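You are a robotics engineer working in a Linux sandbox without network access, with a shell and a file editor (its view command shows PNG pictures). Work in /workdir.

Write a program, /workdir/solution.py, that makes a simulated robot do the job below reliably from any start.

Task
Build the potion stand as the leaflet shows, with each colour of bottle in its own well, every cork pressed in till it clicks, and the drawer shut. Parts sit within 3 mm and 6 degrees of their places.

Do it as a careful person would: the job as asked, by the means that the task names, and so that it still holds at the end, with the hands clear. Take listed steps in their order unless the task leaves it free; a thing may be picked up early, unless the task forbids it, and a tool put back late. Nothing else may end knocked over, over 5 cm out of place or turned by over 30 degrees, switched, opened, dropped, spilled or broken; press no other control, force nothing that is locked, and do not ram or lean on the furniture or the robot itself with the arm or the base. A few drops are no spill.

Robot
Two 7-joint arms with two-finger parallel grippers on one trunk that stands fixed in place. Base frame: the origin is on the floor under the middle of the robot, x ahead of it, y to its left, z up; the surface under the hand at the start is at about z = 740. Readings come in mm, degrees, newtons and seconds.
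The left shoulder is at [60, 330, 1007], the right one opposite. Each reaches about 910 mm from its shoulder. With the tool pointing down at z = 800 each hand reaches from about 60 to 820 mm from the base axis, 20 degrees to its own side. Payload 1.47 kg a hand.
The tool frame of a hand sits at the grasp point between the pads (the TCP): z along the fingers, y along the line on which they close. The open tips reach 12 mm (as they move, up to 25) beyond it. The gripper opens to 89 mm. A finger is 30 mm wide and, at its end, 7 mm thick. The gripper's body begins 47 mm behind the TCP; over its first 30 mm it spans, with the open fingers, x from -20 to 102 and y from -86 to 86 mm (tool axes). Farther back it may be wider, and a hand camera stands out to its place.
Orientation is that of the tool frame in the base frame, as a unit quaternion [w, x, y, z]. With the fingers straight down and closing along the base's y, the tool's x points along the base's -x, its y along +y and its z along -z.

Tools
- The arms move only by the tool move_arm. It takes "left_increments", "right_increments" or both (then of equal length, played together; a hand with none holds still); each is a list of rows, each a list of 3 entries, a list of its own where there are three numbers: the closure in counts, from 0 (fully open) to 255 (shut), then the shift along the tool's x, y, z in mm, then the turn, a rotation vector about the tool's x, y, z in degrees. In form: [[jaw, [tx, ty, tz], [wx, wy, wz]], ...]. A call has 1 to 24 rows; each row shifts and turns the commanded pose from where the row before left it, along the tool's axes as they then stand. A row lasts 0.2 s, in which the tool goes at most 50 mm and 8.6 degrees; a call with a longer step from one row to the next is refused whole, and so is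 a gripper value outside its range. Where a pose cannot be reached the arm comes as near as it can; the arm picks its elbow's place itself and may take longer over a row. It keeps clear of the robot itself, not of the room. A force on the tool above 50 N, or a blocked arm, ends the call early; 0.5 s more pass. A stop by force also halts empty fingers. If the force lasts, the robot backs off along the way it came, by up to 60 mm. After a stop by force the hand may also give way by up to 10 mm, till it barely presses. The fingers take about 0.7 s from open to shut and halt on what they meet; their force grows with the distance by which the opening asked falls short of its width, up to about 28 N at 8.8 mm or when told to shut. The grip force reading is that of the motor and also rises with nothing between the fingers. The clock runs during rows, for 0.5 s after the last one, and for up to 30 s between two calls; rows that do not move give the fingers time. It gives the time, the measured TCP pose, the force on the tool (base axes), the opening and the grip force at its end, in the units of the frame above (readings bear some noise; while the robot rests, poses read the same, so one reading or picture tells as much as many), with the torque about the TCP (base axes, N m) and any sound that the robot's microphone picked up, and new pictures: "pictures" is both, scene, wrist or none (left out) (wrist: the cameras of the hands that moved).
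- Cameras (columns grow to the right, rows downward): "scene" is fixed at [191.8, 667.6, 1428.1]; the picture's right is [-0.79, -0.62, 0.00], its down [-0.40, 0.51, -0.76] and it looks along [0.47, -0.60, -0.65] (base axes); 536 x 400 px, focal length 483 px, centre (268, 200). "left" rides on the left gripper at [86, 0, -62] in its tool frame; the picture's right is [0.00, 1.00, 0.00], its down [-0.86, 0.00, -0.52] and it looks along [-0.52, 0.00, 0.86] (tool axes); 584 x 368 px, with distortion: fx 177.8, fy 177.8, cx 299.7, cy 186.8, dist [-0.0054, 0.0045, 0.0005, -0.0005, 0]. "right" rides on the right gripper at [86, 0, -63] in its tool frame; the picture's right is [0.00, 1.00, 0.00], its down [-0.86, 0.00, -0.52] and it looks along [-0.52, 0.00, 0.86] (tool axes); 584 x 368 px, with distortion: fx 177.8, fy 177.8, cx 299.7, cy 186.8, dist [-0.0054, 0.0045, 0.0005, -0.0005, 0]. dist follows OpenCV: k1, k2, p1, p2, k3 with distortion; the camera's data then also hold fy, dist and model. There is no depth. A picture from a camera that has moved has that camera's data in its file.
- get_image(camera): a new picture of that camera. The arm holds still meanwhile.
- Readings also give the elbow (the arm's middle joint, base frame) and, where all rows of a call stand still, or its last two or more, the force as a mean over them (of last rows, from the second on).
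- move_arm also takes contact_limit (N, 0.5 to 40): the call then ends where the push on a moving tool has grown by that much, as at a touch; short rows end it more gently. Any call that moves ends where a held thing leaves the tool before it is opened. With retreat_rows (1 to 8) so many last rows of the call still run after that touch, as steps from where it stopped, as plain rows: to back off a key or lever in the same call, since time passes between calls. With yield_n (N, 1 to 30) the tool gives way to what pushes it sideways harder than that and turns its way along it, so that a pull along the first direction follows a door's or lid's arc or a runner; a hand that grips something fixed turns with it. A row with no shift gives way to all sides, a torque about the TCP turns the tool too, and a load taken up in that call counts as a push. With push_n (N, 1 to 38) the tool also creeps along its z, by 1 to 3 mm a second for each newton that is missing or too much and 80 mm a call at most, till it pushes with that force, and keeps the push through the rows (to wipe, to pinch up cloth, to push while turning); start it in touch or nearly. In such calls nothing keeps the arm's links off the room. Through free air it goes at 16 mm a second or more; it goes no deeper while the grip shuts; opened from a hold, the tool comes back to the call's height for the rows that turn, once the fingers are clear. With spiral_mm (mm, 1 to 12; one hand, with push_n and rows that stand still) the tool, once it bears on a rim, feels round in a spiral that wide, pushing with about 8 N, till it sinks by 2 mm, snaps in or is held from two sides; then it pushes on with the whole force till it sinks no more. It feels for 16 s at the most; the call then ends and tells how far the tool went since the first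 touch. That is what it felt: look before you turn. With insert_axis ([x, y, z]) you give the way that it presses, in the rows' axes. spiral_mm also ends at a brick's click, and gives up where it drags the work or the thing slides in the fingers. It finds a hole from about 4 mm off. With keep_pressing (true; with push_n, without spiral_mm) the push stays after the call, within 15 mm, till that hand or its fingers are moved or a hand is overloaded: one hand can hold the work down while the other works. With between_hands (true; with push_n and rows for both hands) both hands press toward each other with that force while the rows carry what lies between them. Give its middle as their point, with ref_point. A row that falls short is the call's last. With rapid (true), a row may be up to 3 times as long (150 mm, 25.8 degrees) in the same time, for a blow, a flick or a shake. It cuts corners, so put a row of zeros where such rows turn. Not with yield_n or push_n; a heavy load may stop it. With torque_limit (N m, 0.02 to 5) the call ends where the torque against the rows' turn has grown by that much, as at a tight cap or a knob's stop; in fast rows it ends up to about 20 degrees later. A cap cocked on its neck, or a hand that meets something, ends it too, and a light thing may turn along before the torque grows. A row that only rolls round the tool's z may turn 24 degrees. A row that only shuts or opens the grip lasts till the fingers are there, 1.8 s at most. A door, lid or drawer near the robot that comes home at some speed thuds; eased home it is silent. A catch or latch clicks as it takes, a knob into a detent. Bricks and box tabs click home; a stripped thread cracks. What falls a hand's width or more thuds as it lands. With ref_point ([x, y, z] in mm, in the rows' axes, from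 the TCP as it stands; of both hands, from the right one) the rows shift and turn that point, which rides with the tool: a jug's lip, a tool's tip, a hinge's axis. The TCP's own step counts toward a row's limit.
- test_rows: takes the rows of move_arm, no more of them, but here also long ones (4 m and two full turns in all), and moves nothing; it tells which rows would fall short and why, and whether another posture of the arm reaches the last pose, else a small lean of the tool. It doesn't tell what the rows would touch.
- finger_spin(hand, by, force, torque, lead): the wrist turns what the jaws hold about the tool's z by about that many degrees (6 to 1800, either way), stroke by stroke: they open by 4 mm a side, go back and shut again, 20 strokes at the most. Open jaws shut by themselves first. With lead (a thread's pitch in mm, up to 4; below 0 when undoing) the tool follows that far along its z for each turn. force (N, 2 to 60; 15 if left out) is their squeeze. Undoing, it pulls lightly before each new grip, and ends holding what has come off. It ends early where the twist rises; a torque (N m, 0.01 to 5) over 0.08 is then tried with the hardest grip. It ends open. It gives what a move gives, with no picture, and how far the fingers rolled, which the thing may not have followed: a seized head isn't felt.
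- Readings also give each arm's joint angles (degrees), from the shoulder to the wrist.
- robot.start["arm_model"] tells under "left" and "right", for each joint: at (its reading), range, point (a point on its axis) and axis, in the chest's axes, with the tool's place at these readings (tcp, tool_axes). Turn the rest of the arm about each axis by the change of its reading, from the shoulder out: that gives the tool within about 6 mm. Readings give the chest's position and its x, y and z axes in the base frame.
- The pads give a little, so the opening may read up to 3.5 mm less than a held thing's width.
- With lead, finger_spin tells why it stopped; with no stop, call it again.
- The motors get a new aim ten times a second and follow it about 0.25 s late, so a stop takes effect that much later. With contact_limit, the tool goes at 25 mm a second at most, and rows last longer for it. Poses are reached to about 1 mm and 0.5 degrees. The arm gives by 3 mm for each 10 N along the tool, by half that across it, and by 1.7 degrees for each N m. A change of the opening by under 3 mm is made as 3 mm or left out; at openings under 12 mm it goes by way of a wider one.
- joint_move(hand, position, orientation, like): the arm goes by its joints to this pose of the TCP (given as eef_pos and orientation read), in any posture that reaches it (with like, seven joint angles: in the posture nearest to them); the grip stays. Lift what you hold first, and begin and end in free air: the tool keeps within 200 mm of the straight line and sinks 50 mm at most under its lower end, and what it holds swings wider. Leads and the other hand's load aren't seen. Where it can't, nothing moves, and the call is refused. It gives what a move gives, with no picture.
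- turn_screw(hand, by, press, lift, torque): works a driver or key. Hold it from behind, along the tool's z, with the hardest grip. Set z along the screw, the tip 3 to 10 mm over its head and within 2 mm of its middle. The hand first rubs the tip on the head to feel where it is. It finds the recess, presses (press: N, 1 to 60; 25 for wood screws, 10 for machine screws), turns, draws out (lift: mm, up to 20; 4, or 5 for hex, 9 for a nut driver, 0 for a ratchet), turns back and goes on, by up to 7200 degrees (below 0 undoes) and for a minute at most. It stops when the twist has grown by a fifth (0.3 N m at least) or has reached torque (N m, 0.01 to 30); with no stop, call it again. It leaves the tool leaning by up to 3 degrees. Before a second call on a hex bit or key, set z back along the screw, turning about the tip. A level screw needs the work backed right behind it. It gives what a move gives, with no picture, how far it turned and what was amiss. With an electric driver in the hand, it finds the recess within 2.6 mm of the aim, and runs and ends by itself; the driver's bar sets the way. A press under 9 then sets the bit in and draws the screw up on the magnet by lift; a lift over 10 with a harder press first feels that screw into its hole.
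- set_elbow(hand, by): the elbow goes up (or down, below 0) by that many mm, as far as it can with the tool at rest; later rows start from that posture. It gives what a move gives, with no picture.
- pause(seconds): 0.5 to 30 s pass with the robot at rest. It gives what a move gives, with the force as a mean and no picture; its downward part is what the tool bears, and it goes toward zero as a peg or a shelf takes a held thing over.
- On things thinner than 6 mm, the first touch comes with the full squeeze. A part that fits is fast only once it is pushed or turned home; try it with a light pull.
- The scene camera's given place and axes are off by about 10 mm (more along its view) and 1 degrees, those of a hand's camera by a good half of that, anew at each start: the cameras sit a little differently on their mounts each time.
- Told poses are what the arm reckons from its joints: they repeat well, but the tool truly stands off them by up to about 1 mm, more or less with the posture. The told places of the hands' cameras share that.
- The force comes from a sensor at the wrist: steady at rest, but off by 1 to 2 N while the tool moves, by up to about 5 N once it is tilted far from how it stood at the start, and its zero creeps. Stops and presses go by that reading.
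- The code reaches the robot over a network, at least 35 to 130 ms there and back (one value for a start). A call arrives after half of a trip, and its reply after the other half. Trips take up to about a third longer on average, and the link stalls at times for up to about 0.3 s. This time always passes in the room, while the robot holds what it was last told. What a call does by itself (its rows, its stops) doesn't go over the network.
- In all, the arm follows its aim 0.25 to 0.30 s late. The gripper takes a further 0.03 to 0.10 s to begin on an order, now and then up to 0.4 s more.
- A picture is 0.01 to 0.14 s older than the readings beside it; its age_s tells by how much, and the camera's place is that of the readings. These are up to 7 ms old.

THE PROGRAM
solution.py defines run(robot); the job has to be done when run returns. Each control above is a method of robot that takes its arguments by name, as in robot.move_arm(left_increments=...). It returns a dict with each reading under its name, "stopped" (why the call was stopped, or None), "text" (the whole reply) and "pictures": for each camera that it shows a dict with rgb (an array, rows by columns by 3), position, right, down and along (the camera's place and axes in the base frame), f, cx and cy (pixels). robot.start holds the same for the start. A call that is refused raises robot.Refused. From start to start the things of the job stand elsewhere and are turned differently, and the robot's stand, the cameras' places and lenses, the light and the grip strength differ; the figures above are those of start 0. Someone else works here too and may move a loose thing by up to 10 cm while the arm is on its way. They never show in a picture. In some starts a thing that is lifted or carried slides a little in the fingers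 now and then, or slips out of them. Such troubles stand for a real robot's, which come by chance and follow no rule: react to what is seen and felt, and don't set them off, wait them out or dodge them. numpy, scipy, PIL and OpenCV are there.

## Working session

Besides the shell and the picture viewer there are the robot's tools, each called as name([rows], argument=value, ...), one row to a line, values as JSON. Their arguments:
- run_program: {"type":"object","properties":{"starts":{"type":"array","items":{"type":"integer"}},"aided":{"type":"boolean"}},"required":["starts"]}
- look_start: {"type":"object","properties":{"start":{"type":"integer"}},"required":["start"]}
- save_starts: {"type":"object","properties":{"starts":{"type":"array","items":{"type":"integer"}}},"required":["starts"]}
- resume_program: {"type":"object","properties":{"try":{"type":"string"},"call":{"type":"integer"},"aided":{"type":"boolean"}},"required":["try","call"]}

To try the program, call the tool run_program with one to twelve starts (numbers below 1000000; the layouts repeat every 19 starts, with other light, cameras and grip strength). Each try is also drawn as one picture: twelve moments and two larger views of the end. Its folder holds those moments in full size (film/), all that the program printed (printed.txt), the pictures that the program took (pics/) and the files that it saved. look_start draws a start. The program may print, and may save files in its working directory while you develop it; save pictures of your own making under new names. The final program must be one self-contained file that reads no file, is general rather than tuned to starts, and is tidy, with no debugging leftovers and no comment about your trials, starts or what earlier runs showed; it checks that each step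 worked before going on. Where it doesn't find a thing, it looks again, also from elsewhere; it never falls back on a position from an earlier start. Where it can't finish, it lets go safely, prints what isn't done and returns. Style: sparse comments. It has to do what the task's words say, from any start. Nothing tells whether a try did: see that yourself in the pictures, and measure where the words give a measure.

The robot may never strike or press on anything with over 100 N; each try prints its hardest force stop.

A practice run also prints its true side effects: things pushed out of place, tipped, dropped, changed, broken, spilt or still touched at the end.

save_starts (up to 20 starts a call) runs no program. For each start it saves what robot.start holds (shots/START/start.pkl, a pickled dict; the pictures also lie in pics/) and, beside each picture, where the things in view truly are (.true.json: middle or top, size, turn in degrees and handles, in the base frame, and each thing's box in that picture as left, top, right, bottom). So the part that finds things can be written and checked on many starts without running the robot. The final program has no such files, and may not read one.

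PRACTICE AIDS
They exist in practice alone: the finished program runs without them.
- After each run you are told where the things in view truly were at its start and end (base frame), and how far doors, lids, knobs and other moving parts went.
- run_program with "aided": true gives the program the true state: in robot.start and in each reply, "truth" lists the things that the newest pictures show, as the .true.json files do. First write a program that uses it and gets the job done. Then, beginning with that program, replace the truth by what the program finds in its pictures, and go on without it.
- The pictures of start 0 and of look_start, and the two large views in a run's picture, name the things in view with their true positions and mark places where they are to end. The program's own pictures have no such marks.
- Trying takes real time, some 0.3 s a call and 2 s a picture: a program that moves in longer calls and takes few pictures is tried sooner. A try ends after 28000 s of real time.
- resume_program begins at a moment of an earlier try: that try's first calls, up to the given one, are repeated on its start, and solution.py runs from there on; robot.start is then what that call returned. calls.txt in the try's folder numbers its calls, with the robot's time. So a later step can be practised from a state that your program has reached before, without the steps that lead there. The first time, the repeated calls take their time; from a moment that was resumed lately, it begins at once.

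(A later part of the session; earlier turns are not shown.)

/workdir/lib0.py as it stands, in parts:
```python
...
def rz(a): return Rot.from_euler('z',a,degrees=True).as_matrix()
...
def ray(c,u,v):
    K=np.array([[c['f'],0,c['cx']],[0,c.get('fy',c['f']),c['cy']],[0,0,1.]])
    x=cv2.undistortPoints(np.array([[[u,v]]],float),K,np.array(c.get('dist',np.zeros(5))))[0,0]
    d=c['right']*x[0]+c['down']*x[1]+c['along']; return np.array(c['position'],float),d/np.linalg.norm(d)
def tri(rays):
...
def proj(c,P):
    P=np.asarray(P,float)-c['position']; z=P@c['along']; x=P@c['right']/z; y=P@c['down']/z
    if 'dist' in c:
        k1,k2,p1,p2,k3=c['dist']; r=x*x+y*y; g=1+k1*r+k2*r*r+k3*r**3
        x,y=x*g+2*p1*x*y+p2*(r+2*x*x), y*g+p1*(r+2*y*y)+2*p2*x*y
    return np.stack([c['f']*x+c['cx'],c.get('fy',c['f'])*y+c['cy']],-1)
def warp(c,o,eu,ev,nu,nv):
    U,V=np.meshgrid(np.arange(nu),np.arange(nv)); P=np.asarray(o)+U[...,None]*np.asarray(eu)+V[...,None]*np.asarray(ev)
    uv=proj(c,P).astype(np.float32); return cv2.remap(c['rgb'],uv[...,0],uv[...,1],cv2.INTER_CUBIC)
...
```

View /workdir/v/a.png

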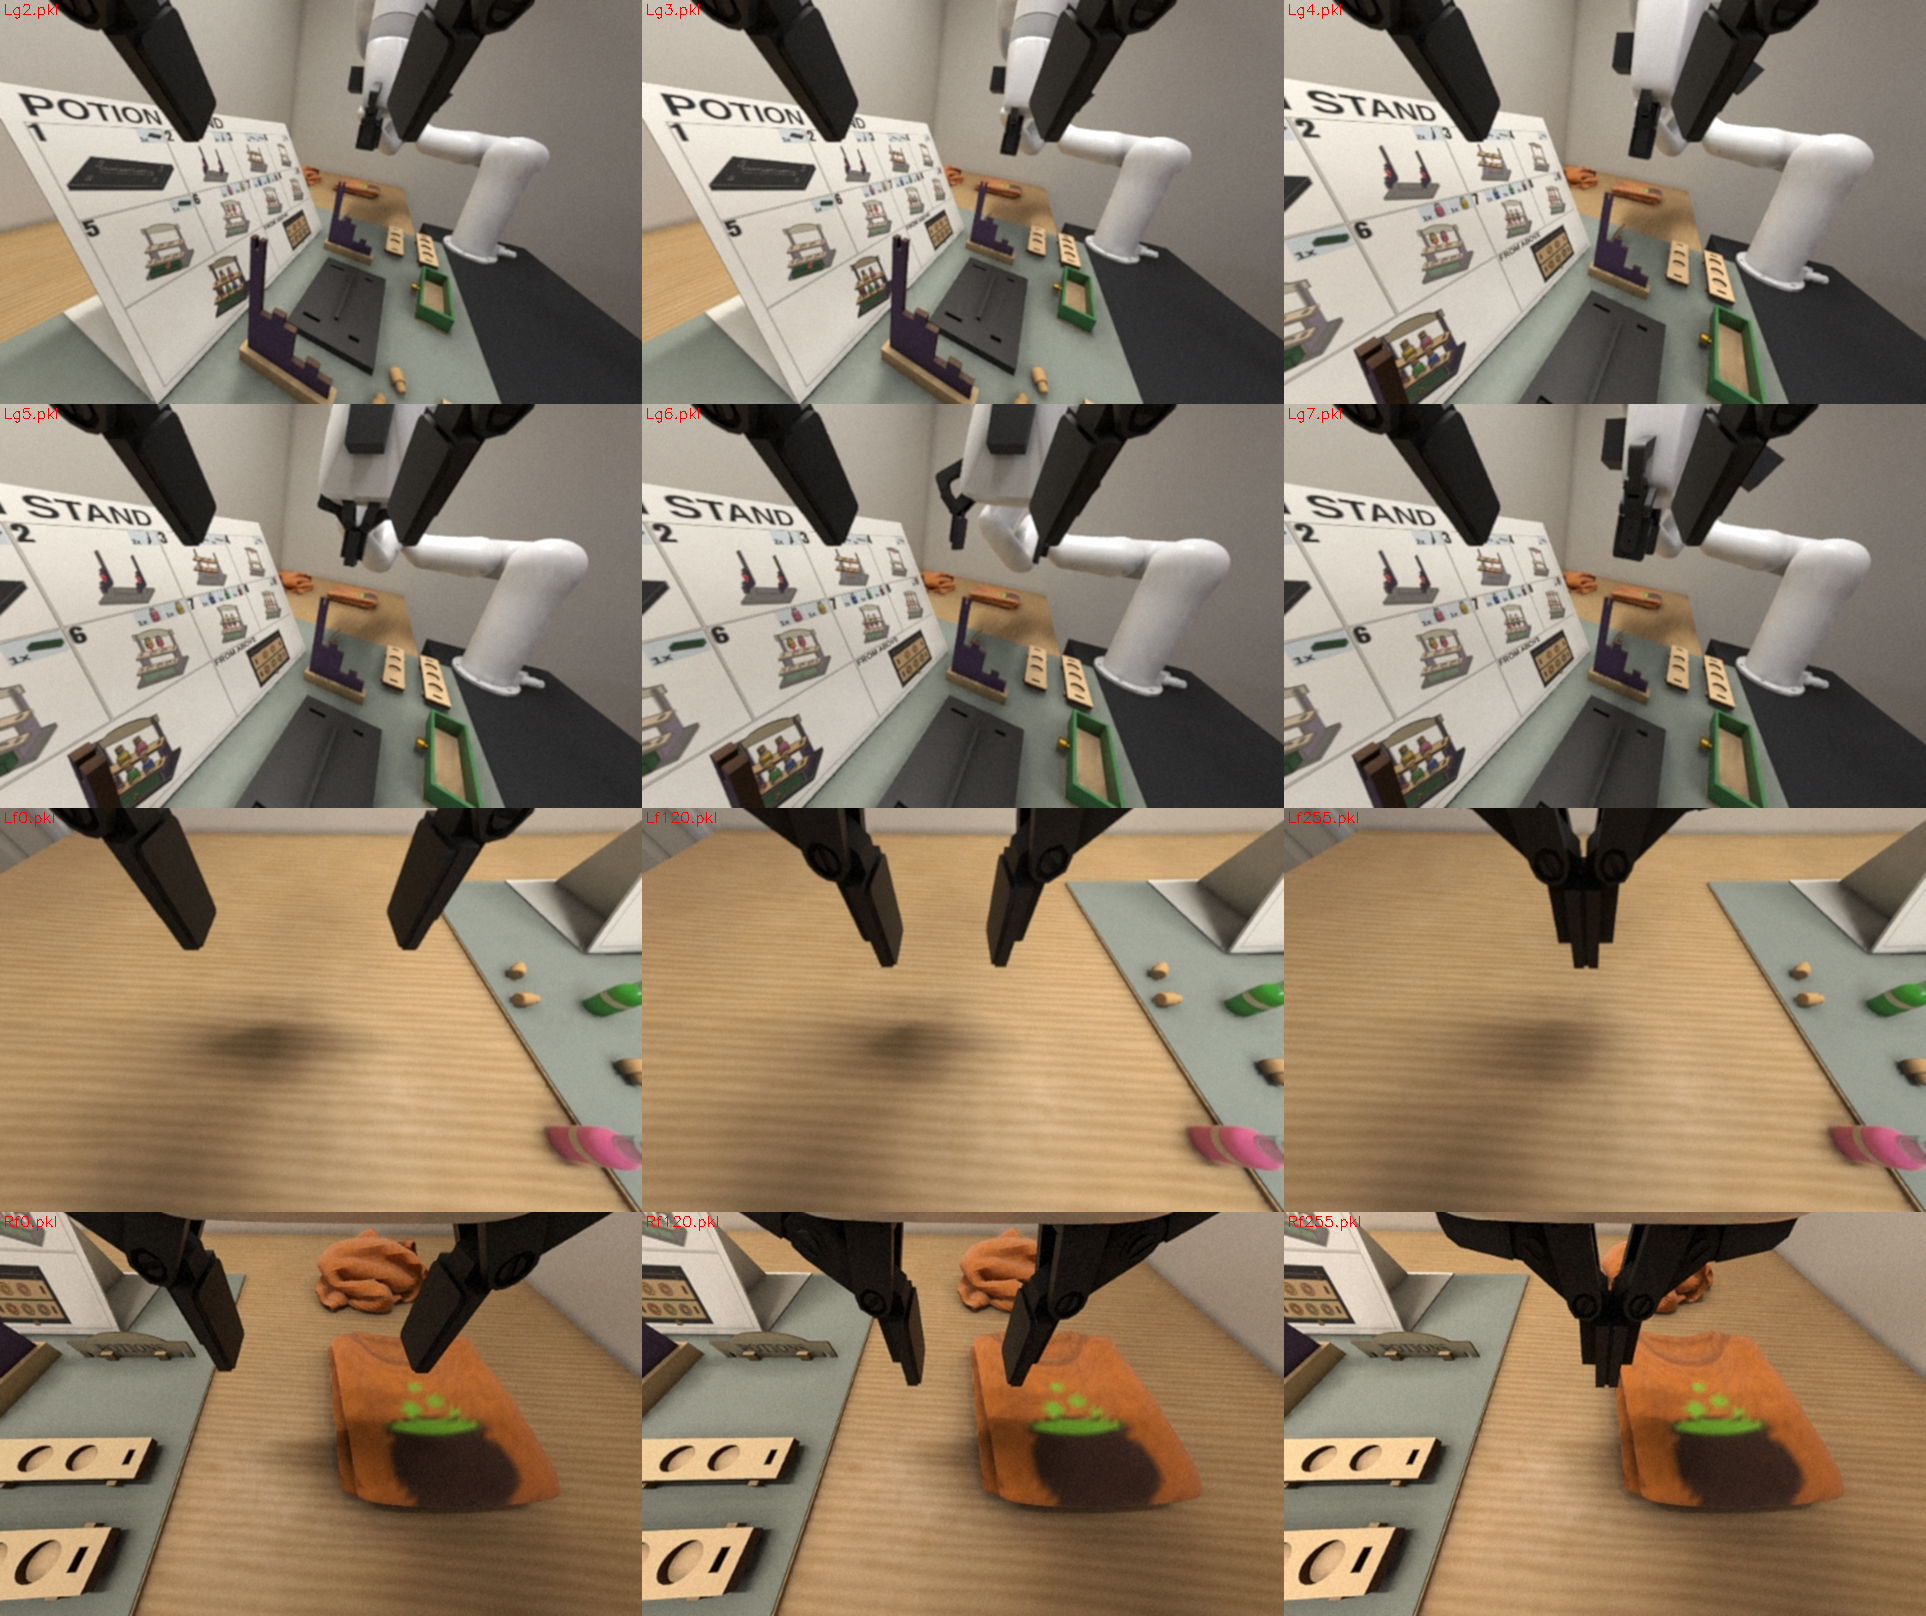

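```bash
cd /workdir; cat > ba.py <<'E'
from lib0 import *
from scipy.optimize import least_squares
import glob
def load(f):
    d=pickle.load(open(f,'rb')); d['name']=f.split('/')[-1][:-4]
    d['M']=np.stack([d['right'],d['down'],d['along']],1); u,s,v=np.linalg.svd(d['M']); d['M']=u@v
    return d
def cal(d,x,dv=None):
    c=dict(d); M=d['M']@Rot.from_rotvec(np.radians(x[3:6])).as_matrix(); p=d['position']+d['M']@x[:3]
    if dv is not None:
        Q=Rot.from_rotvec(np.radians(dv[3:])).as_matrix(); M=Q@M; p=d['p']+Q@(p-d['p'])+dv[:3]
    c.update(position=p,right=M[:,0],down=M[:,1],along=M[:,2])
    if len(x)>6: c['f']=d['f']*(1+x[6]/100); c['fy']=c['f']
    if len(x)>7: c['cx']=d['cx']+x[7]; c['cy']=d['cy']+x[8]
    return c
def run(files,base,yaw,nx=6,sig=(0.5,0.08)):
    V=[load(f) for f in files]; x=np.zeros(nx); pl=np.zeros(3); dv=np.zeros((len(V),6))
    R0=rz(yaw); o0=np.array([*base,750])+R0@[125,210,0]+R0@np.array([.5,0,.866])*300
    def frame(pl):
        eu=R0@np.array([0,-1,0.]); ev=-R0@np.array([.5,0,.866]); n=np.cross(eu,ev)
        return o0+n*(pl[0]-210*pl[1]/100-150*pl[2]/100), eu+n*pl[1]/100, ev+n*pl[2]/100
    for it in range(4):
        o,eu,ev=frame(pl); C=[cal(d,x,w) for d,w in zip(V,dv)]
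        ims=[];sc=[]
        for c in C:
            im=cv2.cvtColor(warp(c,o,eu,ev,420,300),cv2.COLOR_RGB2GRAY).astype(np.float32)
            U,W=np.meshgrid(np.arange(420),np.arange(300)); P=o+U[...,None]*eu+W[...,None]*ev
            uv=proj(c,P); g=np.gradient(uv,axis=(0,1)); det=np.abs(g[0][...,0]*g[1][...,1]-g[0][...,1]*g[1][...,0])
            ok=(uv[...,0]>5)&(uv[...,0]<579)&(uv[...,1]>5)&(uv[...,1]<362)&((P-c['position'])@c['along']>20)
            ims.append(im); sc.append(np.sqrt(det)*cv2.erode(ok.astype(np.uint8),np.ones((25,25))))
        tracks=[]; r=11; S=[14,6,4,4][it]
        for u in range(30,395,14):
          for v in range(30,275,14):
            s=np.array([a[v,u] for a in sc]); best=None
            for ref in np.argsort(-s)[:3]:
                if s[ref]<0.35: continue
                T=cv2.GaussianBlur(ims[ref],(0,0),1)[v-r:v+r+1,u-r:u+r+1]
                gy,gx=np.gradient(T); e=np.linalg.eigvalsh([[np.mean(gx*gx),np.mean(gx*gy)],[np.mean(gx*gy),np.mean(gy*gy)]])
                if e[0]<12 or e[0]<0.25*e[1]: continue
                tr=[(ref,proj(C[ref],o+u*eu+v*ev))]
                for k in range(len(V)):
                    if k==ref or s[k]<0.35: continue
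                    m=cv2.matchTemplate(ims[k][v-r-S:v+r+S+1,u-r-S:u+r+S+1],T,cv2.TM_CCOEFF_NORMED); j,i=np.unravel_index(m.argmax(),m.shape)
                    if m[j,i]<0.9 or min(i,j)==0 or max(i,j)==2*S: continue
                    g=np.array([m[j,i+1]-m[j,i-1],m[j+1,i]-m[j-1,i]])/2; h=(m[j+1,i+1]+m[j-1,i-1]-m[j+1,i-1]-m[j-1,i+1])/4
                    dd=-np.linalg.solve([[m[j,i+1]+m[j,i-1]-2*m[j,i],h],[h,m[j+1,i]+m[j-1,i]-2*m[j,i]]],g)
                    tr.append((k,proj(C[k],o+(u+i-S+dd[0])*eu+(v+j-S+dd[1])*ev)))
                if best is None or len(tr)>len(best): best=tr
            if best and len(best)>=3: tracks.append(best)
        ti=np.array([i for i,t in enumerate(tracks) for _ in t]); vi=np.array([k for t in tracks for k,_ in t]); uv=np.array([p for t in tracks for _,p in t])
        def res(z):
            x,pl,dv=z[:nx],z[nx:nx+3],z[nx+3:].reshape(-1,6); o,eu,ev=frame(pl); n=np.cross(eu,ev)
            P=np.zeros((len(ti),3)); w=np.zeros(len(ti)); C=[cal(d,x,q) for d,q in zip(V,dv)]
            for k,c in enumerate(C):
                m=vi==k
                if not m.any(): continue
                K=np.array([[c['f'],0,c['cx']],[0,c['fy'],c['cy']],[0,0,1.]]); xy=cv2.undistortPoints(uv[m][:,None],K,c['dist'])[:,0]
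                D=xy[:,:1]*c['right']+xy[:,1:]*c['down']+c['along']; t=((o-c['position'])@n)/(D@n); P[m]=c['position']+D*t[:,None]; w[m]=1e4/t**2
            Q=np.stack([np.bincount(ti,P[:,a]*w)/np.bincount(ti,w) for a in range(3)],1); e=np.zeros((len(ti),2))
            for k,c in enumerate(C): e[vi==k]=proj(c,Q[ti[vi==k]])-uv[vi==k]
            res.e=e
            return np.r_[e.ravel()/0.3,(dv/np.repeat(sig,3)).ravel()]
        z=least_squares(res,np.r_[x,pl,dv.ravel()],loss='soft_l1',max_nfev=15).x; res(z)
        x,pl,dv=z[:nx],z[nx:nx+3],z[nx+3:].reshape(-1,6)
        print(it,len(tracks),len(ti),'med',np.median(np.abs(res.e)).round(3),'x',x.round(2),pl.round(2))
    for d,w,k in zip(V,dv,range(99)): print(d['name'],(vi==k).sum(),w.round(2))
    return x,dv,frame(pl)
if __name__=='__main__':
    D='runs/004_start8/'
    L=sorted(glob.glob('runs/003_start8/a?.pkl')+glob.glob(D+'Lb*.pkl')+glob.glob(D+'Lside*.pkl'))
    xl,_,fr=run(L,[440,-63],1); print(fr)
    run(L,[440,-63],1,9)
    xr,_,fr=run(sorted(glob.glob(D+'Rb*.pkl')+glob.glob(D+'Rsm[24].pkl')),[440,-63],1); print(fr)
    pickle.dump(dict(L=xl,R=xr),open('cal8.pkl','wb'))
E
time python ba.py | cut -c1-200 | awk 'NR<30 || (NR>=30 && NR<35) || NR>57'
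```

```text
0 246 1767 med 0.138 x [-2.57 -1.36  9.89  0.07 -1.04  0.42] [-4.11 -0.44 -0.63]
1 238 2405 med 0.054 x [-2.92 -2.98 13.42 -0.42 -0.97  0.27] [-2.13 -0.13 -0.14]
2 234 2386 med 0.052 x [-2.89 -2.99 13.42 -0.42 -0.98  0.27] [-2.15 -0.13 -0.14]
3 234 2386 med 0.051 x [-2.89 -2.99 13.42 -0.42 -0.98  0.27] [-2.15 -0.13 -0.14]
a0 26 [-0.31 -0.1   0.09  0.01  0.12 -0.03]
a1 47 [0.33 1.01 0.21 0.07 0.01 0.09]
a2 56 [ 0.23  0.43 -0.24  0.07  0.02  0.  ]
a3 34 [-0.08  0.04  0.    0.02  0.03  0.04]
a4 55 [-0.16 -0.42  0.72 -0.04 -0.   -0.09]
a5 126 [-0.19 -0.42 -0.3   0.    0.03 -0.04]
a6 107 [ 0.03 -0.48 -0.16 -0.01  0.03 -0.08]
a7 128 [-0.05 -0.15  0.25 -0.06 -0.09 -0.03]
a8 107 [-0.05 -0.31 -0.16  0.03  0.03  0.05]
Lb0 166 [-0.04  0.42  0.07  0.07 -0.    0.04]
Lb1 182 [ 0.42  0.21 -0.38 -0.02 -0.02  0.04]
Lb2 151 [-1.03 -0.54  0.09 -0.14  0.03 -0.07]
Lb3 175 [-0.2   0.05  0.02  0.05 -0.02  0.08]
Lb4 198 [ 0.07  0.19  0.26  0.01 -0.09  0.06]
Lb5 153 [-0.15  0.   -0.12  0.04 -0.01  0.  ]
Lb6 162 [-0.1   0.25  0.16 -0.08 -0.11  0.01]
Lbase0 9 [-0.15 -0.74 -0.1  -0.02  0.01 -0.01]
Lbase1 1 [ 0.48 -0.11  0.61  0.01 -0.02 -0.01]
Lbase2 130 [ 0.83  0.09  0.54 -0.01 -0.01  0.01]
Lbase3 61 [-0.36 -0.05  0.09  0.01 -0.01 -0.04]
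Lside0 97 [ 0.21  0.22 -0.54  0.    0.05  0.04]
Lside1 94 [ 0.12  0.16 -0.53  0.01  0.04  0.02]
Lside2 121 [ 0.13  0.24 -0.38  0.22 -0.02  0.02]
(array([ 709.85196244,  151.74227241, 1010.63219856]), array([ 1.62962826e-02, -9.99867875e-01,  6.67609697e-04]), array([-0.50110464, -0.00874681, -0.86531814]))
0 246 1767 med 0.132 x [-2.86 -1.83 10.56 -0.39 -0.99  0.39  0.62 -0.23  0.3 ] [-3.69 -0.32 -0.54]
1 232 2358 med 0.05 x [-3.34 -3.18 13.23 -0.4  -1.01  0.3   0.11 -0.35 -0.26] [-2.23 -0.14 -0.09]
2 237 2416 med 0.046 x [-3.41 -3.21 13.17 -0.41 -1.01  0.3   0.12 -0.39 -0.26] [-2.24 -0.13 -0.07]
3 239 2429 med 0.046 x [-3.43 -3.21 13.18 -0.4  -1.01  0.3   0.12 -0.39 -0.27] [-2.24 -0.13 -0.06]
a0 27 [-0.17 -0.26  0.1   0.    0.06 -0.03]
a1 49 [0.39 1.05 0.23 0.05 0.01 0.1 ]
2 200 1166 med 0.034 x [ 6.57  2.54  4.81 -0.37 -0.33 -0.37] [-2.42 -0.17  0.14]
3 200 1164 med 0.034 x [ 6.58  2.55  4.81 -0.37 -0.33 -0.37] [-2.43 -0.17  0.14]
Rb0 159 [-0.1   1.02 -0.14  0.03 -0.   -0.01]
Rb1 165 [-0.09  0.01  0.44  0.02 -0.02  0.02]
Rb2 135 [-0.11  0.06  0.25  0.01  0.01  0.1 ]
Rb3 151 [-0.04 -0.17 -0.21 -0.01  0.02 -0.01]
Rb4 175 [-0.38 -0.38 -0.42 -0.04  0.03 -0.02]
Rb5 129 [ 0.34 -0.41  0.11  0.01  0.07 -0.02]
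Rb6 137 [ 0.01  0.32 -0.32 -0.02 -0.04  0.01]
Rsm2 79 [ 0.32  0.18  0.01 -0.01  0.04 -0.02]
Rsm4 34 [ 0.08 -0.18  0.29  0.02 -0.03 -0.04]
(array([ 709.31645235,  151.73292505, 1010.94143162]), array([ 1.60069354e-02, -9.99872926e-01,  8.34694677e-04]), array([-0.49873162, -0.00870539, -0.86668846]))
real	1m21.564s
user	1m38.126s
sys	0m0.767s
```

```bash
cd /workdir
cat > t1.py <<'E'
from ba import *
C=pickle.load(open('cal8.pkl','rb'))
def tip(w): return 12+np.sqrt(55**2-(35.465-(88.9-w)/2)**2)-42.04
ims=[]
for n in ['Lf0','Lf120','Lf255','Rf0']:
    d=load(f'runs/004_start8/{n}.pkl'); c=cal(d,C[n[0]]); w=d['w']
    for s in [1]:
        ctr=proj(c,d['p']+d['R']@[15,s*(w/2+4),tip(w)-12]).astype(int); x0,y0=ctr[0]-45,min(ctr[1]-40,368-110)
        im=(255*(d['rgb'][y0:y0+110,x0:x0+90,::-1]/255.)**0.55).astype(np.uint8); im=cv2.resize(im,None,fx=5,fy=5,interpolation=cv2.INTER_CUBIC)
        for a,b in [([15,0,0],[15,7,0]),([15,0,0],[-15,0,0]),([-15,0,0],[-15,0,-45]),([15,7,0],[15,7,-15]),([15,0,0],[15,0,-45])]:
            P=np.linspace(a,b,8)+[0,w/2,tip(w)]; P[:,1]*=s
            for u in (proj(c,d['p']+P@d['R'].T)-[x0,y0]+.5)*5-.5: cv2.circle(im,tuple(u.round().astype(int)),1,(0,0,255),-1)
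        ims.append(im[::-1,::-1])
cv2.imwrite('v/a.png',np.hstack(ims))
E
python t1.py
```

```text
(no output)
```

View /workdir/v/a.png

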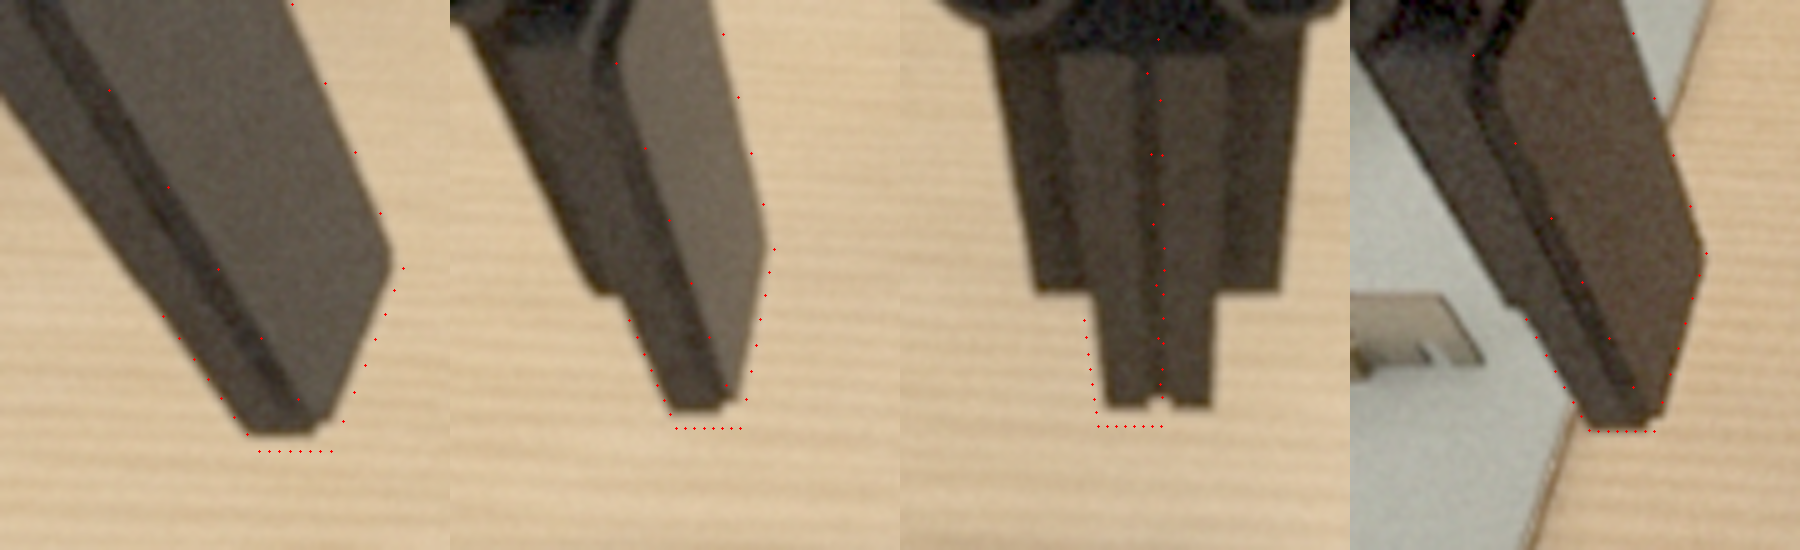

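```bash
cd /workdir; cat > t2.py <<'E'
from ba import *
C=pickle.load(open('cal8.pkl','rb'))
def rect(n,o,eu,ev,ur,vr,s=4,g=0.6,D='runs/004_start8/',x=None):
    d=load(f'{D}{n}.pkl'); c=cal(d,C[n[0]] if x is None else x); eu=np.array(eu,float); ev=np.array(ev,float)
    im=warp(c,np.array(o)+eu*ur[0]+ev*vr[1],eu/s,-ev/s,int((ur[1]-ur[0])*s),int((vr[1]-vr[0])*s))[:,:,::-1]
    im=(255*(im/255.)**g).astype(np.uint8).copy()
    for u in range(-200,200,10):
        for v in range(-200,200,10): cv2.circle(im,(int((u-ur[0])*s),int((vr[1]-v)*s)),1,(0,0,255) if u%50==0 or v%50==0 else (255,255,0),-1)
        cv2.putText(im,str(u),(int((u-ur[0])*s)-8,10),0,0.33,(0,0,255)); cv2.putText(im,str(u),(0,int((vr[1]-u)*s)+3),0,0.33,(0,0,255))
    return im
def pack(ims,W=1900):
    out=np.zeros((3000,W,3),np.uint8); x=y=h=0
    for im in ims:
        if x+im.shape[1]>W: x=0;y+=h+4;h=0
        out[y:y+im.shape[0],x:x+im.shape[1]]=im; x+=im.shape[1]+4; h=max(h,im.shape[0])
    cv2.imwrite('v/a.png',out[:y+h])
if __name__=='__main__':
    R=rz(0.95); X,Y,Z=R.T; B=np.array([440,-63,758.])
    pack([rect('Lbase1',B,-Y,X,(-95,95),(-70,70)),
     rect('Lside2',B+X*30+Y*138-Z*12,X,Z,(-62,62),(-5,175)),
     rect('Lbase2',B+X*30+Y*132-Z*12,X,Z,(-62,62),(-5,175)),
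     rect('Rsm0',[299,-325,765],-Y,X,(-85,85),(-28,28),5,1),
     rect('Rsm1',[374,-324,765],-Y,X,(-85,85),(-28,28),5,1),
     rect('Rsm4',[522.5,-317,746],-Y,Z,(-85,85),(-5,48),5,.8),
     rect('Lsm1',[477,197,746],-Y,Z,(-20,20),(-12,58),6,1),
     rect('Lsm3',[406,226,753.5],rz(73)@[1,0,0],rz(73)@[0,1,0],(-20,20),(-20,20),8,1),
     rect('Lsm4',[254,324,752],[0,1,0],[1,0,0],(-35,35),(-25,25),6,1),
     ])
E
python t2.py
```

```text
(no output)
```

View /workdir/v/a.png

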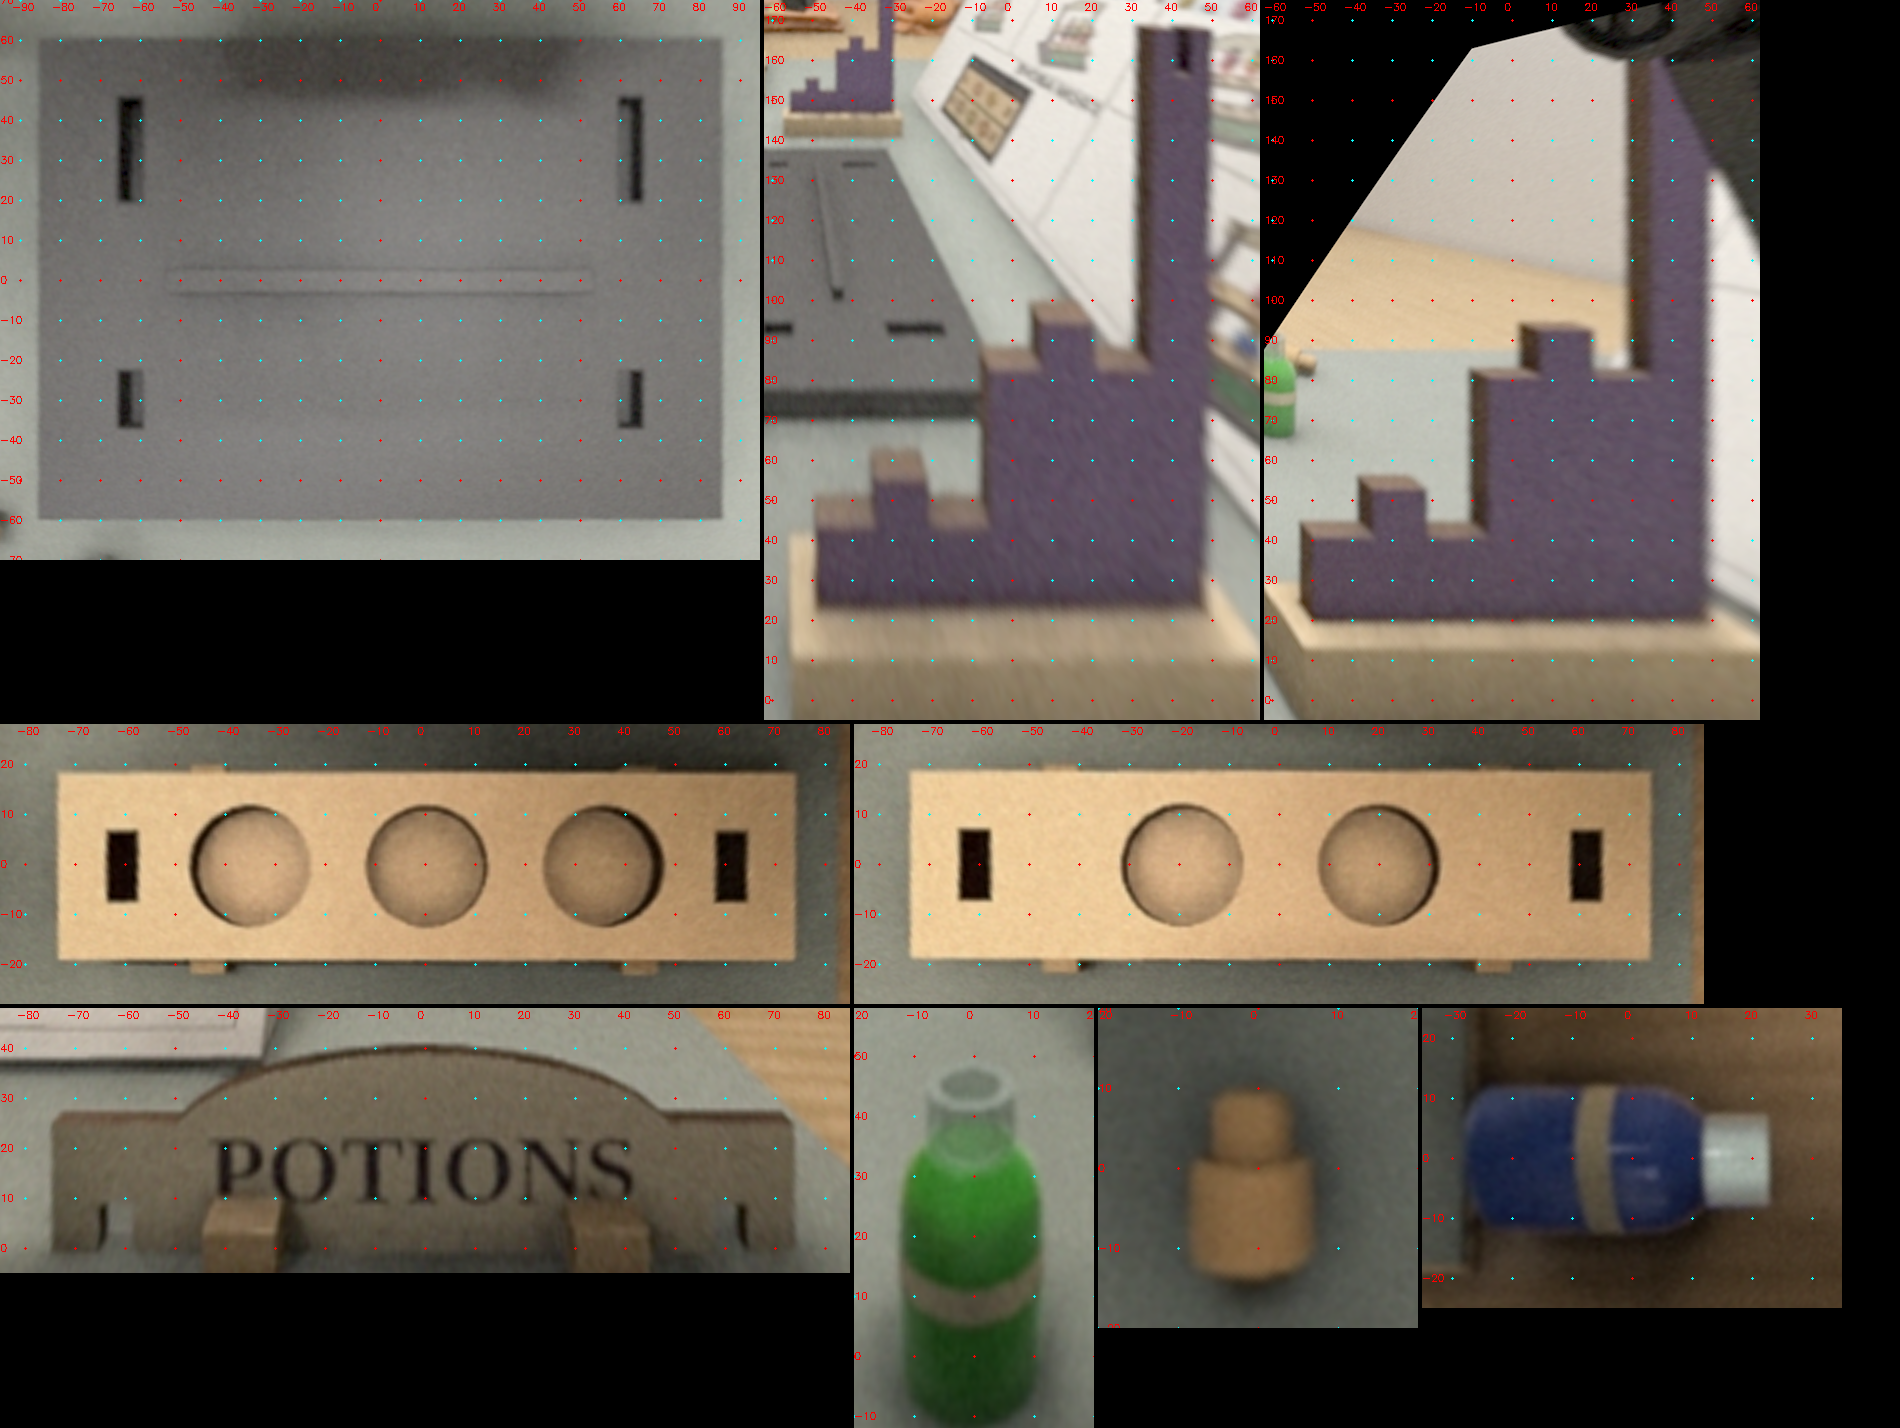

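```bash
cd /workdir
mkdir -p src; cat > src/10_kin.py <<'E'
import numpy as np
import cv2
from scipy.spatial.transform import Rotation


# ---------------------------------------------------------------- frames

def turn(axis, degrees):
    v = np.eye(3)["xyz".index(axis)] if isinstance(axis, str) else np.asarray(axis, float)
    return Rotation.from_rotvec(v * np.radians(degrees)).as_matrix()


def frame(p=(0, 0, 0), R=None):
    T = np.eye(4)
    T[:3, 3] = p
    if R is not None:
        T[:3, :3] = R
    return T


def shift(x=0.0, y=0.0, z=0.0):
    return frame((x, y, z))


def spin(axis, degrees):
    return frame(R=turn(axis, degrees))


def inv(T):
    return frame(-T[:3, :3].T @ T[:3, 3], T[:3, :3].T)


def carry(T, P):
    return np.asarray(P, float) @ T[:3, :3].T + T[:3, 3]


def twist(x):
    return frame(x[:3], Rotation.from_rotvec(np.radians(x[3:6])).as_matrix())


def untwist(T):
    return np.r_[T[:3, 3], np.degrees(Rotation.from_matrix(T[:3, :3]).as_rotvec())]


def gap(A, B):
    d = untwist(inv(A) @ B)
    return np.linalg.norm(d[:3]), np.linalg.norm(d[3:])


def blend(A, B, t):
    return A @ twist(untwist(inv(A) @ B) * t)


def unit(v):
    v = np.asarray(v, float)
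    return v / np.maximum(np.linalg.norm(v, axis=-1, keepdims=True), 1e-9)


def yaw_of(T):
    return np.degrees(np.arctan2(T[1, 0], T[0, 0]))


def aim(heading=0.0, pitch=0.0, roll=0.0):
    """Tool pointing down, its camera looking along heading, the fingers swung forward by pitch."""
    return spin("z", heading) @ spin("y", -pitch) @ spin("x", roll) @ np.diag([-1.0, 1, -1, 1])


# ---------------------------------------------------------------- arm kinematics

class Chain:
    def __init__(self, start, side):
        m = start["arm_model"][side]
        chest = frame(start["chest position"], np.array(start["chest axes"]).T)
        self.zero = np.array(m["at"])
        self.low, self.high = np.array(m["range"]).T
        self.points = carry(chest, m["point"])
        self.axes = unit(np.array(m["axis"]) @ chest[:3, :3].T)
        self.tool = chest @ frame(m["tcp"], Rotation.from_matrix(np.array(m["tool_axes"]).T).as_matrix())
        self.cross = [np.cross(np.eye(3), a) for a in self.axes]

    def forward(self, q):
        """Tool poses, joint points and joint axes for rows of joint angles."""
        angle = np.radians(np.atleast_2d(q) - self.zero)[..., None, None]
        R, p = np.eye(3)[None], np.zeros((len(angle), 3))
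        points, axes = np.empty((2, len(angle), 7, 3))
        for j, K in enumerate(self.cross):
            points[:, j], axes[:, j] = R @ self.points[j] + p, R @ self.axes[j]
            R = R @ (np.eye(3) + np.sin(angle[:, j]) * K + (1 - np.cos(angle[:, j])) * (K @ K))
            p = points[:, j] - R @ self.points[j]
        T = np.tile(np.eye(4), (len(angle), 1, 1))
        T[:, :3, :3], T[:, :3, 3] = R @ self.tool[:3, :3], R @ self.tool[:3, 3] + p
        return T, points, axes

    def solve(self, goal, q, rounds=40, upright=0.0, margin=6.0):
        """Damped least squares from the seeds q; upright draws the elbow to the top."""
        q = np.array(np.atleast_2d(q), float)
        goal = np.broadcast_to(goal, (len(q), 4, 4))
        low, high = self.low + margin, self.high - margin
        for k in range(rounds + 1):
            T, points, axes = self.forward(q)
            spun = Rotation.from_matrix(goal[:, :3, :3] @ T[:, :3, :3].transpose(0, 2, 1)).as_rotvec()
            e = np.c_[(goal[:, :3, 3] - T[:, :3, 3]) / 300, spun]
            miss = np.linalg.norm(e, axis=1)
            if k == rounds or (not upright and miss.max() < 1e-3):
                return q, miss < 4e-3
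            J = np.concatenate([np.cross(axes, T[:, None, :3, 3] - points) / 300, axes], 2)
            e *= np.minimum(1, 0.5 / np.maximum(miss, 1e-9))[:, None]
            want = np.zeros_like(q)
            if k < rounds - 6:
                want[:, 2] = -upright * np.radians(q[:, 2])
            for _ in range(2):
                rest = e - np.einsum("nji,nj->ni", J, want)
                normal = J.transpose(0, 2, 1) @ J + (1e-4 + 0.02 * np.minimum(miss, 0.5))[:, None, None] * np.eye(6)
                step = want + (J @ np.linalg.solve(normal, rest[..., None]))[..., 0]
                stuck = ((q <= low) & (step < 0)) | ((q >= high) & (step > 0))
                if not stuck.any():
                    break
                J, want = J * ~stuck[..., None], want * ~stuck
            q = np.clip(q + np.degrees(step), low, high)

    def postures(self, goal):
        """Joint angles that reach goal, the most natural first."""
        d = goal[:3, 3] - 200 * goal[:3, 2] - self.points[0]
        bearing = np.degrees(np.arctan2(d[1], d[0])) * self.axes[0, 2]
        seeds = [[bearing, 5, 0, 100, j5, j6, j7] for j7 in (-150, -50, 50, 150)
                 for j5, j6 in ((0, 80), (70, 70), (-70, 70), (0, -40))]
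        q, ok = self.solve(goal, seeds, upright=0.5)
        q = q[ok]
        q = q[np.argsort(self.strain(q))]
        keep = [i for i in range(len(q)) if i == 0 or np.abs(q[:i] - q[i]).max(1).min() > 15]
        return q[keep]

    def strain(self, q):
        q = np.atleast_2d(q)
        near_limit = np.maximum(0, 20 - np.minimum(q - self.low, self.high - q)).sum(1)
        straight = np.maximum(0, 35 - q[:, 3]) + np.maximum(0, 20 - np.abs(q[:, 5]))
        return np.abs(q[:, 2]) / 30 + np.abs(q[:, 4]) / 120 + (near_limit + straight) / 15
E
cat > t3.py <<'E'
exec(open('src/10_kin.py').read())
import pickle,glob,time
st=pickle.load(open('shots/8/start.pkl','rb'))
C={s[0].upper():Chain(st,s) for s in['left','right']}
es=[]
for f in sorted(glob.glob('runs/004_start8/*.pkl')):
    d=pickle.load(open(f,'rb')); T=C[f.split('/')[-1][0]].forward(d['q'])[0][0]
    es.append(gap(T,frame(d['p'],d['R'])))
print(np.max(es,0),np.mean(es,0))
np.set_printoptions(precision=0,suppress=True)
for s,p,a in [('L',(450,-60,850),(0,25)),('L',(680,20,850),(0,25)),('L',(450,-60,850),(0,45)),('L',(450,-60,850),(180,-90)),('L',(650,60,850),(180,-90)),('L',(650,-100,850),(150,-90)),('R',(450,-60,850),(-90,0)),('R',(450,-220,850),(90,30)),('L',(780,270,790),(0,0)),('L',(250,22,770),(0,45)),('L',(400,400,790),(0,0))]:
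    t=time.time(); q=C[s].postures(frame(p)@aim(*a)); print(s,p,a,round(time.time()-t,3)); print(np.c_[q,C[s].strain(q)*10][:3])
E
python t3.py
```

```text
[1.05380795 0.1852046 ] [0.42057715 0.08106236]
L (450, -60, 850) (0, 25) 0.029
[[  49.   16.   -0.  122.  -39.   30.  -99.    3.]
 [  57.   39.    0.   84.  151.  -47.   75.   13.]
 [  80.   45.  -41.   83. -169.  -44.   45.   37.]]
L (680, 20, 850) (0, 25) 0.024
[[  29.   37.   -0.   92.  -23.   31. -133.    2.]]
L (450, -60, 850) (0, 45) 0.024
[[  53.   16.   -0.  125.  -80.   35.  -59.    7.]
 [  68.   36.    0.  105.  110.  -44.  123.    9.]
 [ 124.   50.  -69.  132.   24.    8. -132.   33.]]
L (450, -60, 850) (180, -90) 0.025
[[  71.   63.   -0.  106.   71.  -86.  -11.   13.]
 [  69.   34.   -0.  127. -110.   83.  162.   14.]
 [ -41.  -95.  104.  131.  -36.    9.  140.   45.]]
L (650, 60, 850) (180, -90) 0.024
[[  39.   64.   -0.  102.   40.  -79.   -9.    6.]
 [  36.   37.    0.  120. -141.   72.  166.   19.]
 [  86.   58.  -54.  115. -126.   43. -169.   38.]]
L (650, -100, 850) (150, -90) 0.025
[[  40.   68.    0.   91.   10.  -69.   -4.    1.]
 [  63.   49.  -27.  104. -164.   56. -169.   38.]
 [ -14.   72.   59.  105.  169.   59.  130.   43.]]
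R (450, -60, 850) (-90, 0) 0.025
[[  35.   10.    0.  125.    0.   45.  -55.    0.]
 [  44.   38.  -16.   85. -169.  -59.  116.   29.]
 [  25.   38.   16.   85.  169.  -59.  133.   29.]]
R (450, -220, 850) (90, 30) 0.024
[[   3.   -1.    0.  142.   44.   46.   60.    4.]
 [  -6.   25.   -0.  114. -141.  -52. -124.   12.]
 [  97. -110.  -80.  138.  -78.   87.  144.   42.]]
L (780, 270, 790) (0, 0) 0.024
[[  -2.   75.   27.   30.  -26.   78. -169.   24.]]
L (250, 22, 770) (0, 45) 0.024
[[  77.    8.   -0.  153.  -83.   44.  -28.    7.]
 [ 103.   34.   -7.  139.  106.  -43.  169.   20.]
 [   5. -103.  111.  152.   88.   55. -141.   49.]]
L (400, 400, 790) (0, 0) 0.024
[[ -12.   -2.    0.  154.    0.   28.  168.    9.]
 [ -26.   22.   18.  122.  169.  -38.   -0.   30.]
 [   3.   22.  -18.  122. -169.  -38.  -23.   30.]]
```

```bash
cd /workdir; cat > x0.py <<'E'
exec(open('/workdir/src/10_kin.py').read())
import pickle,time
np.set_printoptions(precision=2,suppress=True,linewidth=150)
class H:
    def __init__(s,robot,side):
        s.r=robot; s.side=side; s.jaw=0; s.ch=Chain(robot.start,side); s.upd(robot.start)
    def upd(s,o):
        s.o=o; q=o[s.side+'_orientation']; s.T=frame(o[s.side+'_eef_pos'],Rotation.from_quat(q[1:]+q[:1]).as_matrix()); s.q=np.array(o[s.side+'_joint angles']); s.F=np.array(o[s.side+'_wrist_force']); s.w=o[s.side+'_opening']
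        if o['stopped']: print('STOP',o['stopped'])
        return o
    def raw(s,rows,**kw): return s.upd(s.r.move_arm(**{s.side+'_increments':[[s.jaw,list(map(float,r[:3])),list(map(float,r[3:]))] for r in rows]},**kw))
    def go(s,G,step=45,rs=8,**kw):
        a,b=gap(s.T,G); n=max(1,int(np.ceil(max(a/step,b/rs)))); P=[blend(s.T,G,i/n) for i in range(n+1)]
        rows=[untwist(inv(P[i])@P[i+1]) for i in range(n)]
        for i in range(0,n,24): o=s.raw(rows[i:i+24],**kw)
        return o
    def jm(s,G,k=0):
        q=s.ch.postures(G)[k]; x=Rotation.from_matrix(G[:3,:3]).as_quat(); t=s.o['clock']; t0=time.time()
        try: o=s.upd(s.r.joint_move(hand=s.side,position=G[:3,3].tolist(),orientation=[x[3],*x[:3]],like=q.tolist()))
        except s.r.Refused as e: print('REFUSED',e); return
        print('jm',s.side,G[:3,3],'err',untwist(inv(G)@s.T),'dq',(s.q-q).round(0),'dt',round(o['clock']-t,1),round(time.time()-t0,1)); return o
    def grip(s,w):
        s.jaw=int(np.clip(round((88.9-w)/0.3505),0,255)) if w>0 else 255; return s.raw([np.zeros(6)])
    def snap(s,n):
        o=s.r.get_image(camera=s.side); c=o['pictures'][s.side]
        pickle.dump(dict(c,p=s.T[:3,3],R=s.T[:3,:3],w=s.w,q=s.q,o={k:v for k,v in o.items() if k!='pictures'}),open(n+'.pkl','wb'))
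def P(x,y,z,*a): return shift(x,y,z)@aim(*a)
E
cat > solution.py <<'E'
exec(open('/workdir/x0.py').read())
def run(robot):
    t0=time.time()
    L=H(robot,'left'); Q=H(robot,'right')
    print(Q.jm(P(450,-330,1050,-20,0))['text'])
    L.jm(P(560,23,1000,0,10))
    T0=L.T.copy()
    for d in [0,0,.2,.2,.2,.2,.2,.2,.2,.2,-.2,-.2,-.2,-.2,-.2,-.2,0,1,1,-1,-1,0]:
        L.raw([[d,0,0,0,0,0]]); print(d,untwist(inv(T0)@L.T),L.q)
    for d in [.3,.3,.3,.3,.3,-.3,-.3,-.3]:
        L.raw([[0,d,0,0,0,0]]); print('y',d,untwist(inv(T0)@L.T))
    for d in [.2,.2,.2,.2,-.2,-.2]:
        L.raw([[0,0,0,0,0,d]]); print('rz',d,untwist(inv(T0)@L.T))
    print('real',time.time()-t0,L.o['clock'])
    for k,a in enumerate([(620,23,1000,0,0),(560,23,1000,0,40),(600,100,1000,-20,10),(600,-40,1000,50,10),(700,23,1030,0,-20),(620,23,950,20,55),(620,100,1000,90,0)]):
        L.jm(P(*a)); L.snap(f'Lb{k}')
    L.jm(P(600,250,1050,20,0))
    for w in [89,68,47,26,0]: L.grip(w); L.snap(f'Lf{w}')
    L.grip(89)
    for k,a in enumerate([(620,23,1000,0,0),(560,23,1000,0,40),(600,-60,1000,20,10),(600,-40,1000,-50,10),(700,-23,1030,0,-20),(620,-23,950,-20,55),(620,-100,1000,-90,0)]):
        Q.jm(P(*a)); Q.snap(f'Rb{k}')
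    Q.jm(P(620,-232,950,-90,0)); Q.go(P(638,-262,850,-90,-10)); Q.snap('Rd0'); Q.go(P(638,-232,850,-90,20)); Q.snap('Rd1'); Q.go(P(620,-232,960,-90,0))
    Q.jm(P(640,-260,950,-5,0)); Q.go(P(680,-260,850,-5,-10)); Q.snap('Rd2'); Q.go(P(630,-260,850,-5,35)); Q.snap('Rd3'); Q.go(P(600,-260,1000,-5,0))
    Q.jm(P(500,-200,1100,-20,0))
    for w in [89,68,47,26,0]: Q.grip(w); Q.snap(f'Rf{w}')
    Q.grip(89)
    Q.jm(P(450,-150,1150,-180,0)); Q.jm(P(500,-60,1130,-270,50))
    for k,a in enumerate([(500,200,980,0,0),(500,200,980,90,0),(500,200,980,180,0)]):
        L.jm(P(*a)); Q.snap(f'Rg{k}')
    L.grip(24); L.jm(P(500,200,980,90,0)); Q.snap('Rg3'); L.jm(P(500,200,980,0,0))
    # left side at (662,158)
    G=shift(662+6,158,746+62)@aim(0,25)@shift(0,0,-25)
    L.jm(shift(0,0,150)@G); L.go(G); L.snap('Ls0'); print(L.grip(0)['text']); L.snap('Ls1')
    L.go(shift(0,0,30)@G,step=6); print(L.F); L.go(shift(-60,0,90)@G,step=20); L.snap('Ls2')
    Q.jm(P(600,0,990,-270,45)); Q.go(P(600,60,900,-270,50)); Q.snap('Rs0'); Q.go(P(600,80,850,-270,50)); Q.snap('Rs1');  Q.go(P(590,80,850,-260,50)); Q.snap('Rs2')
    print('real',time.time()-t0,L.o['clock'])
E
```

```text
(no output)
```

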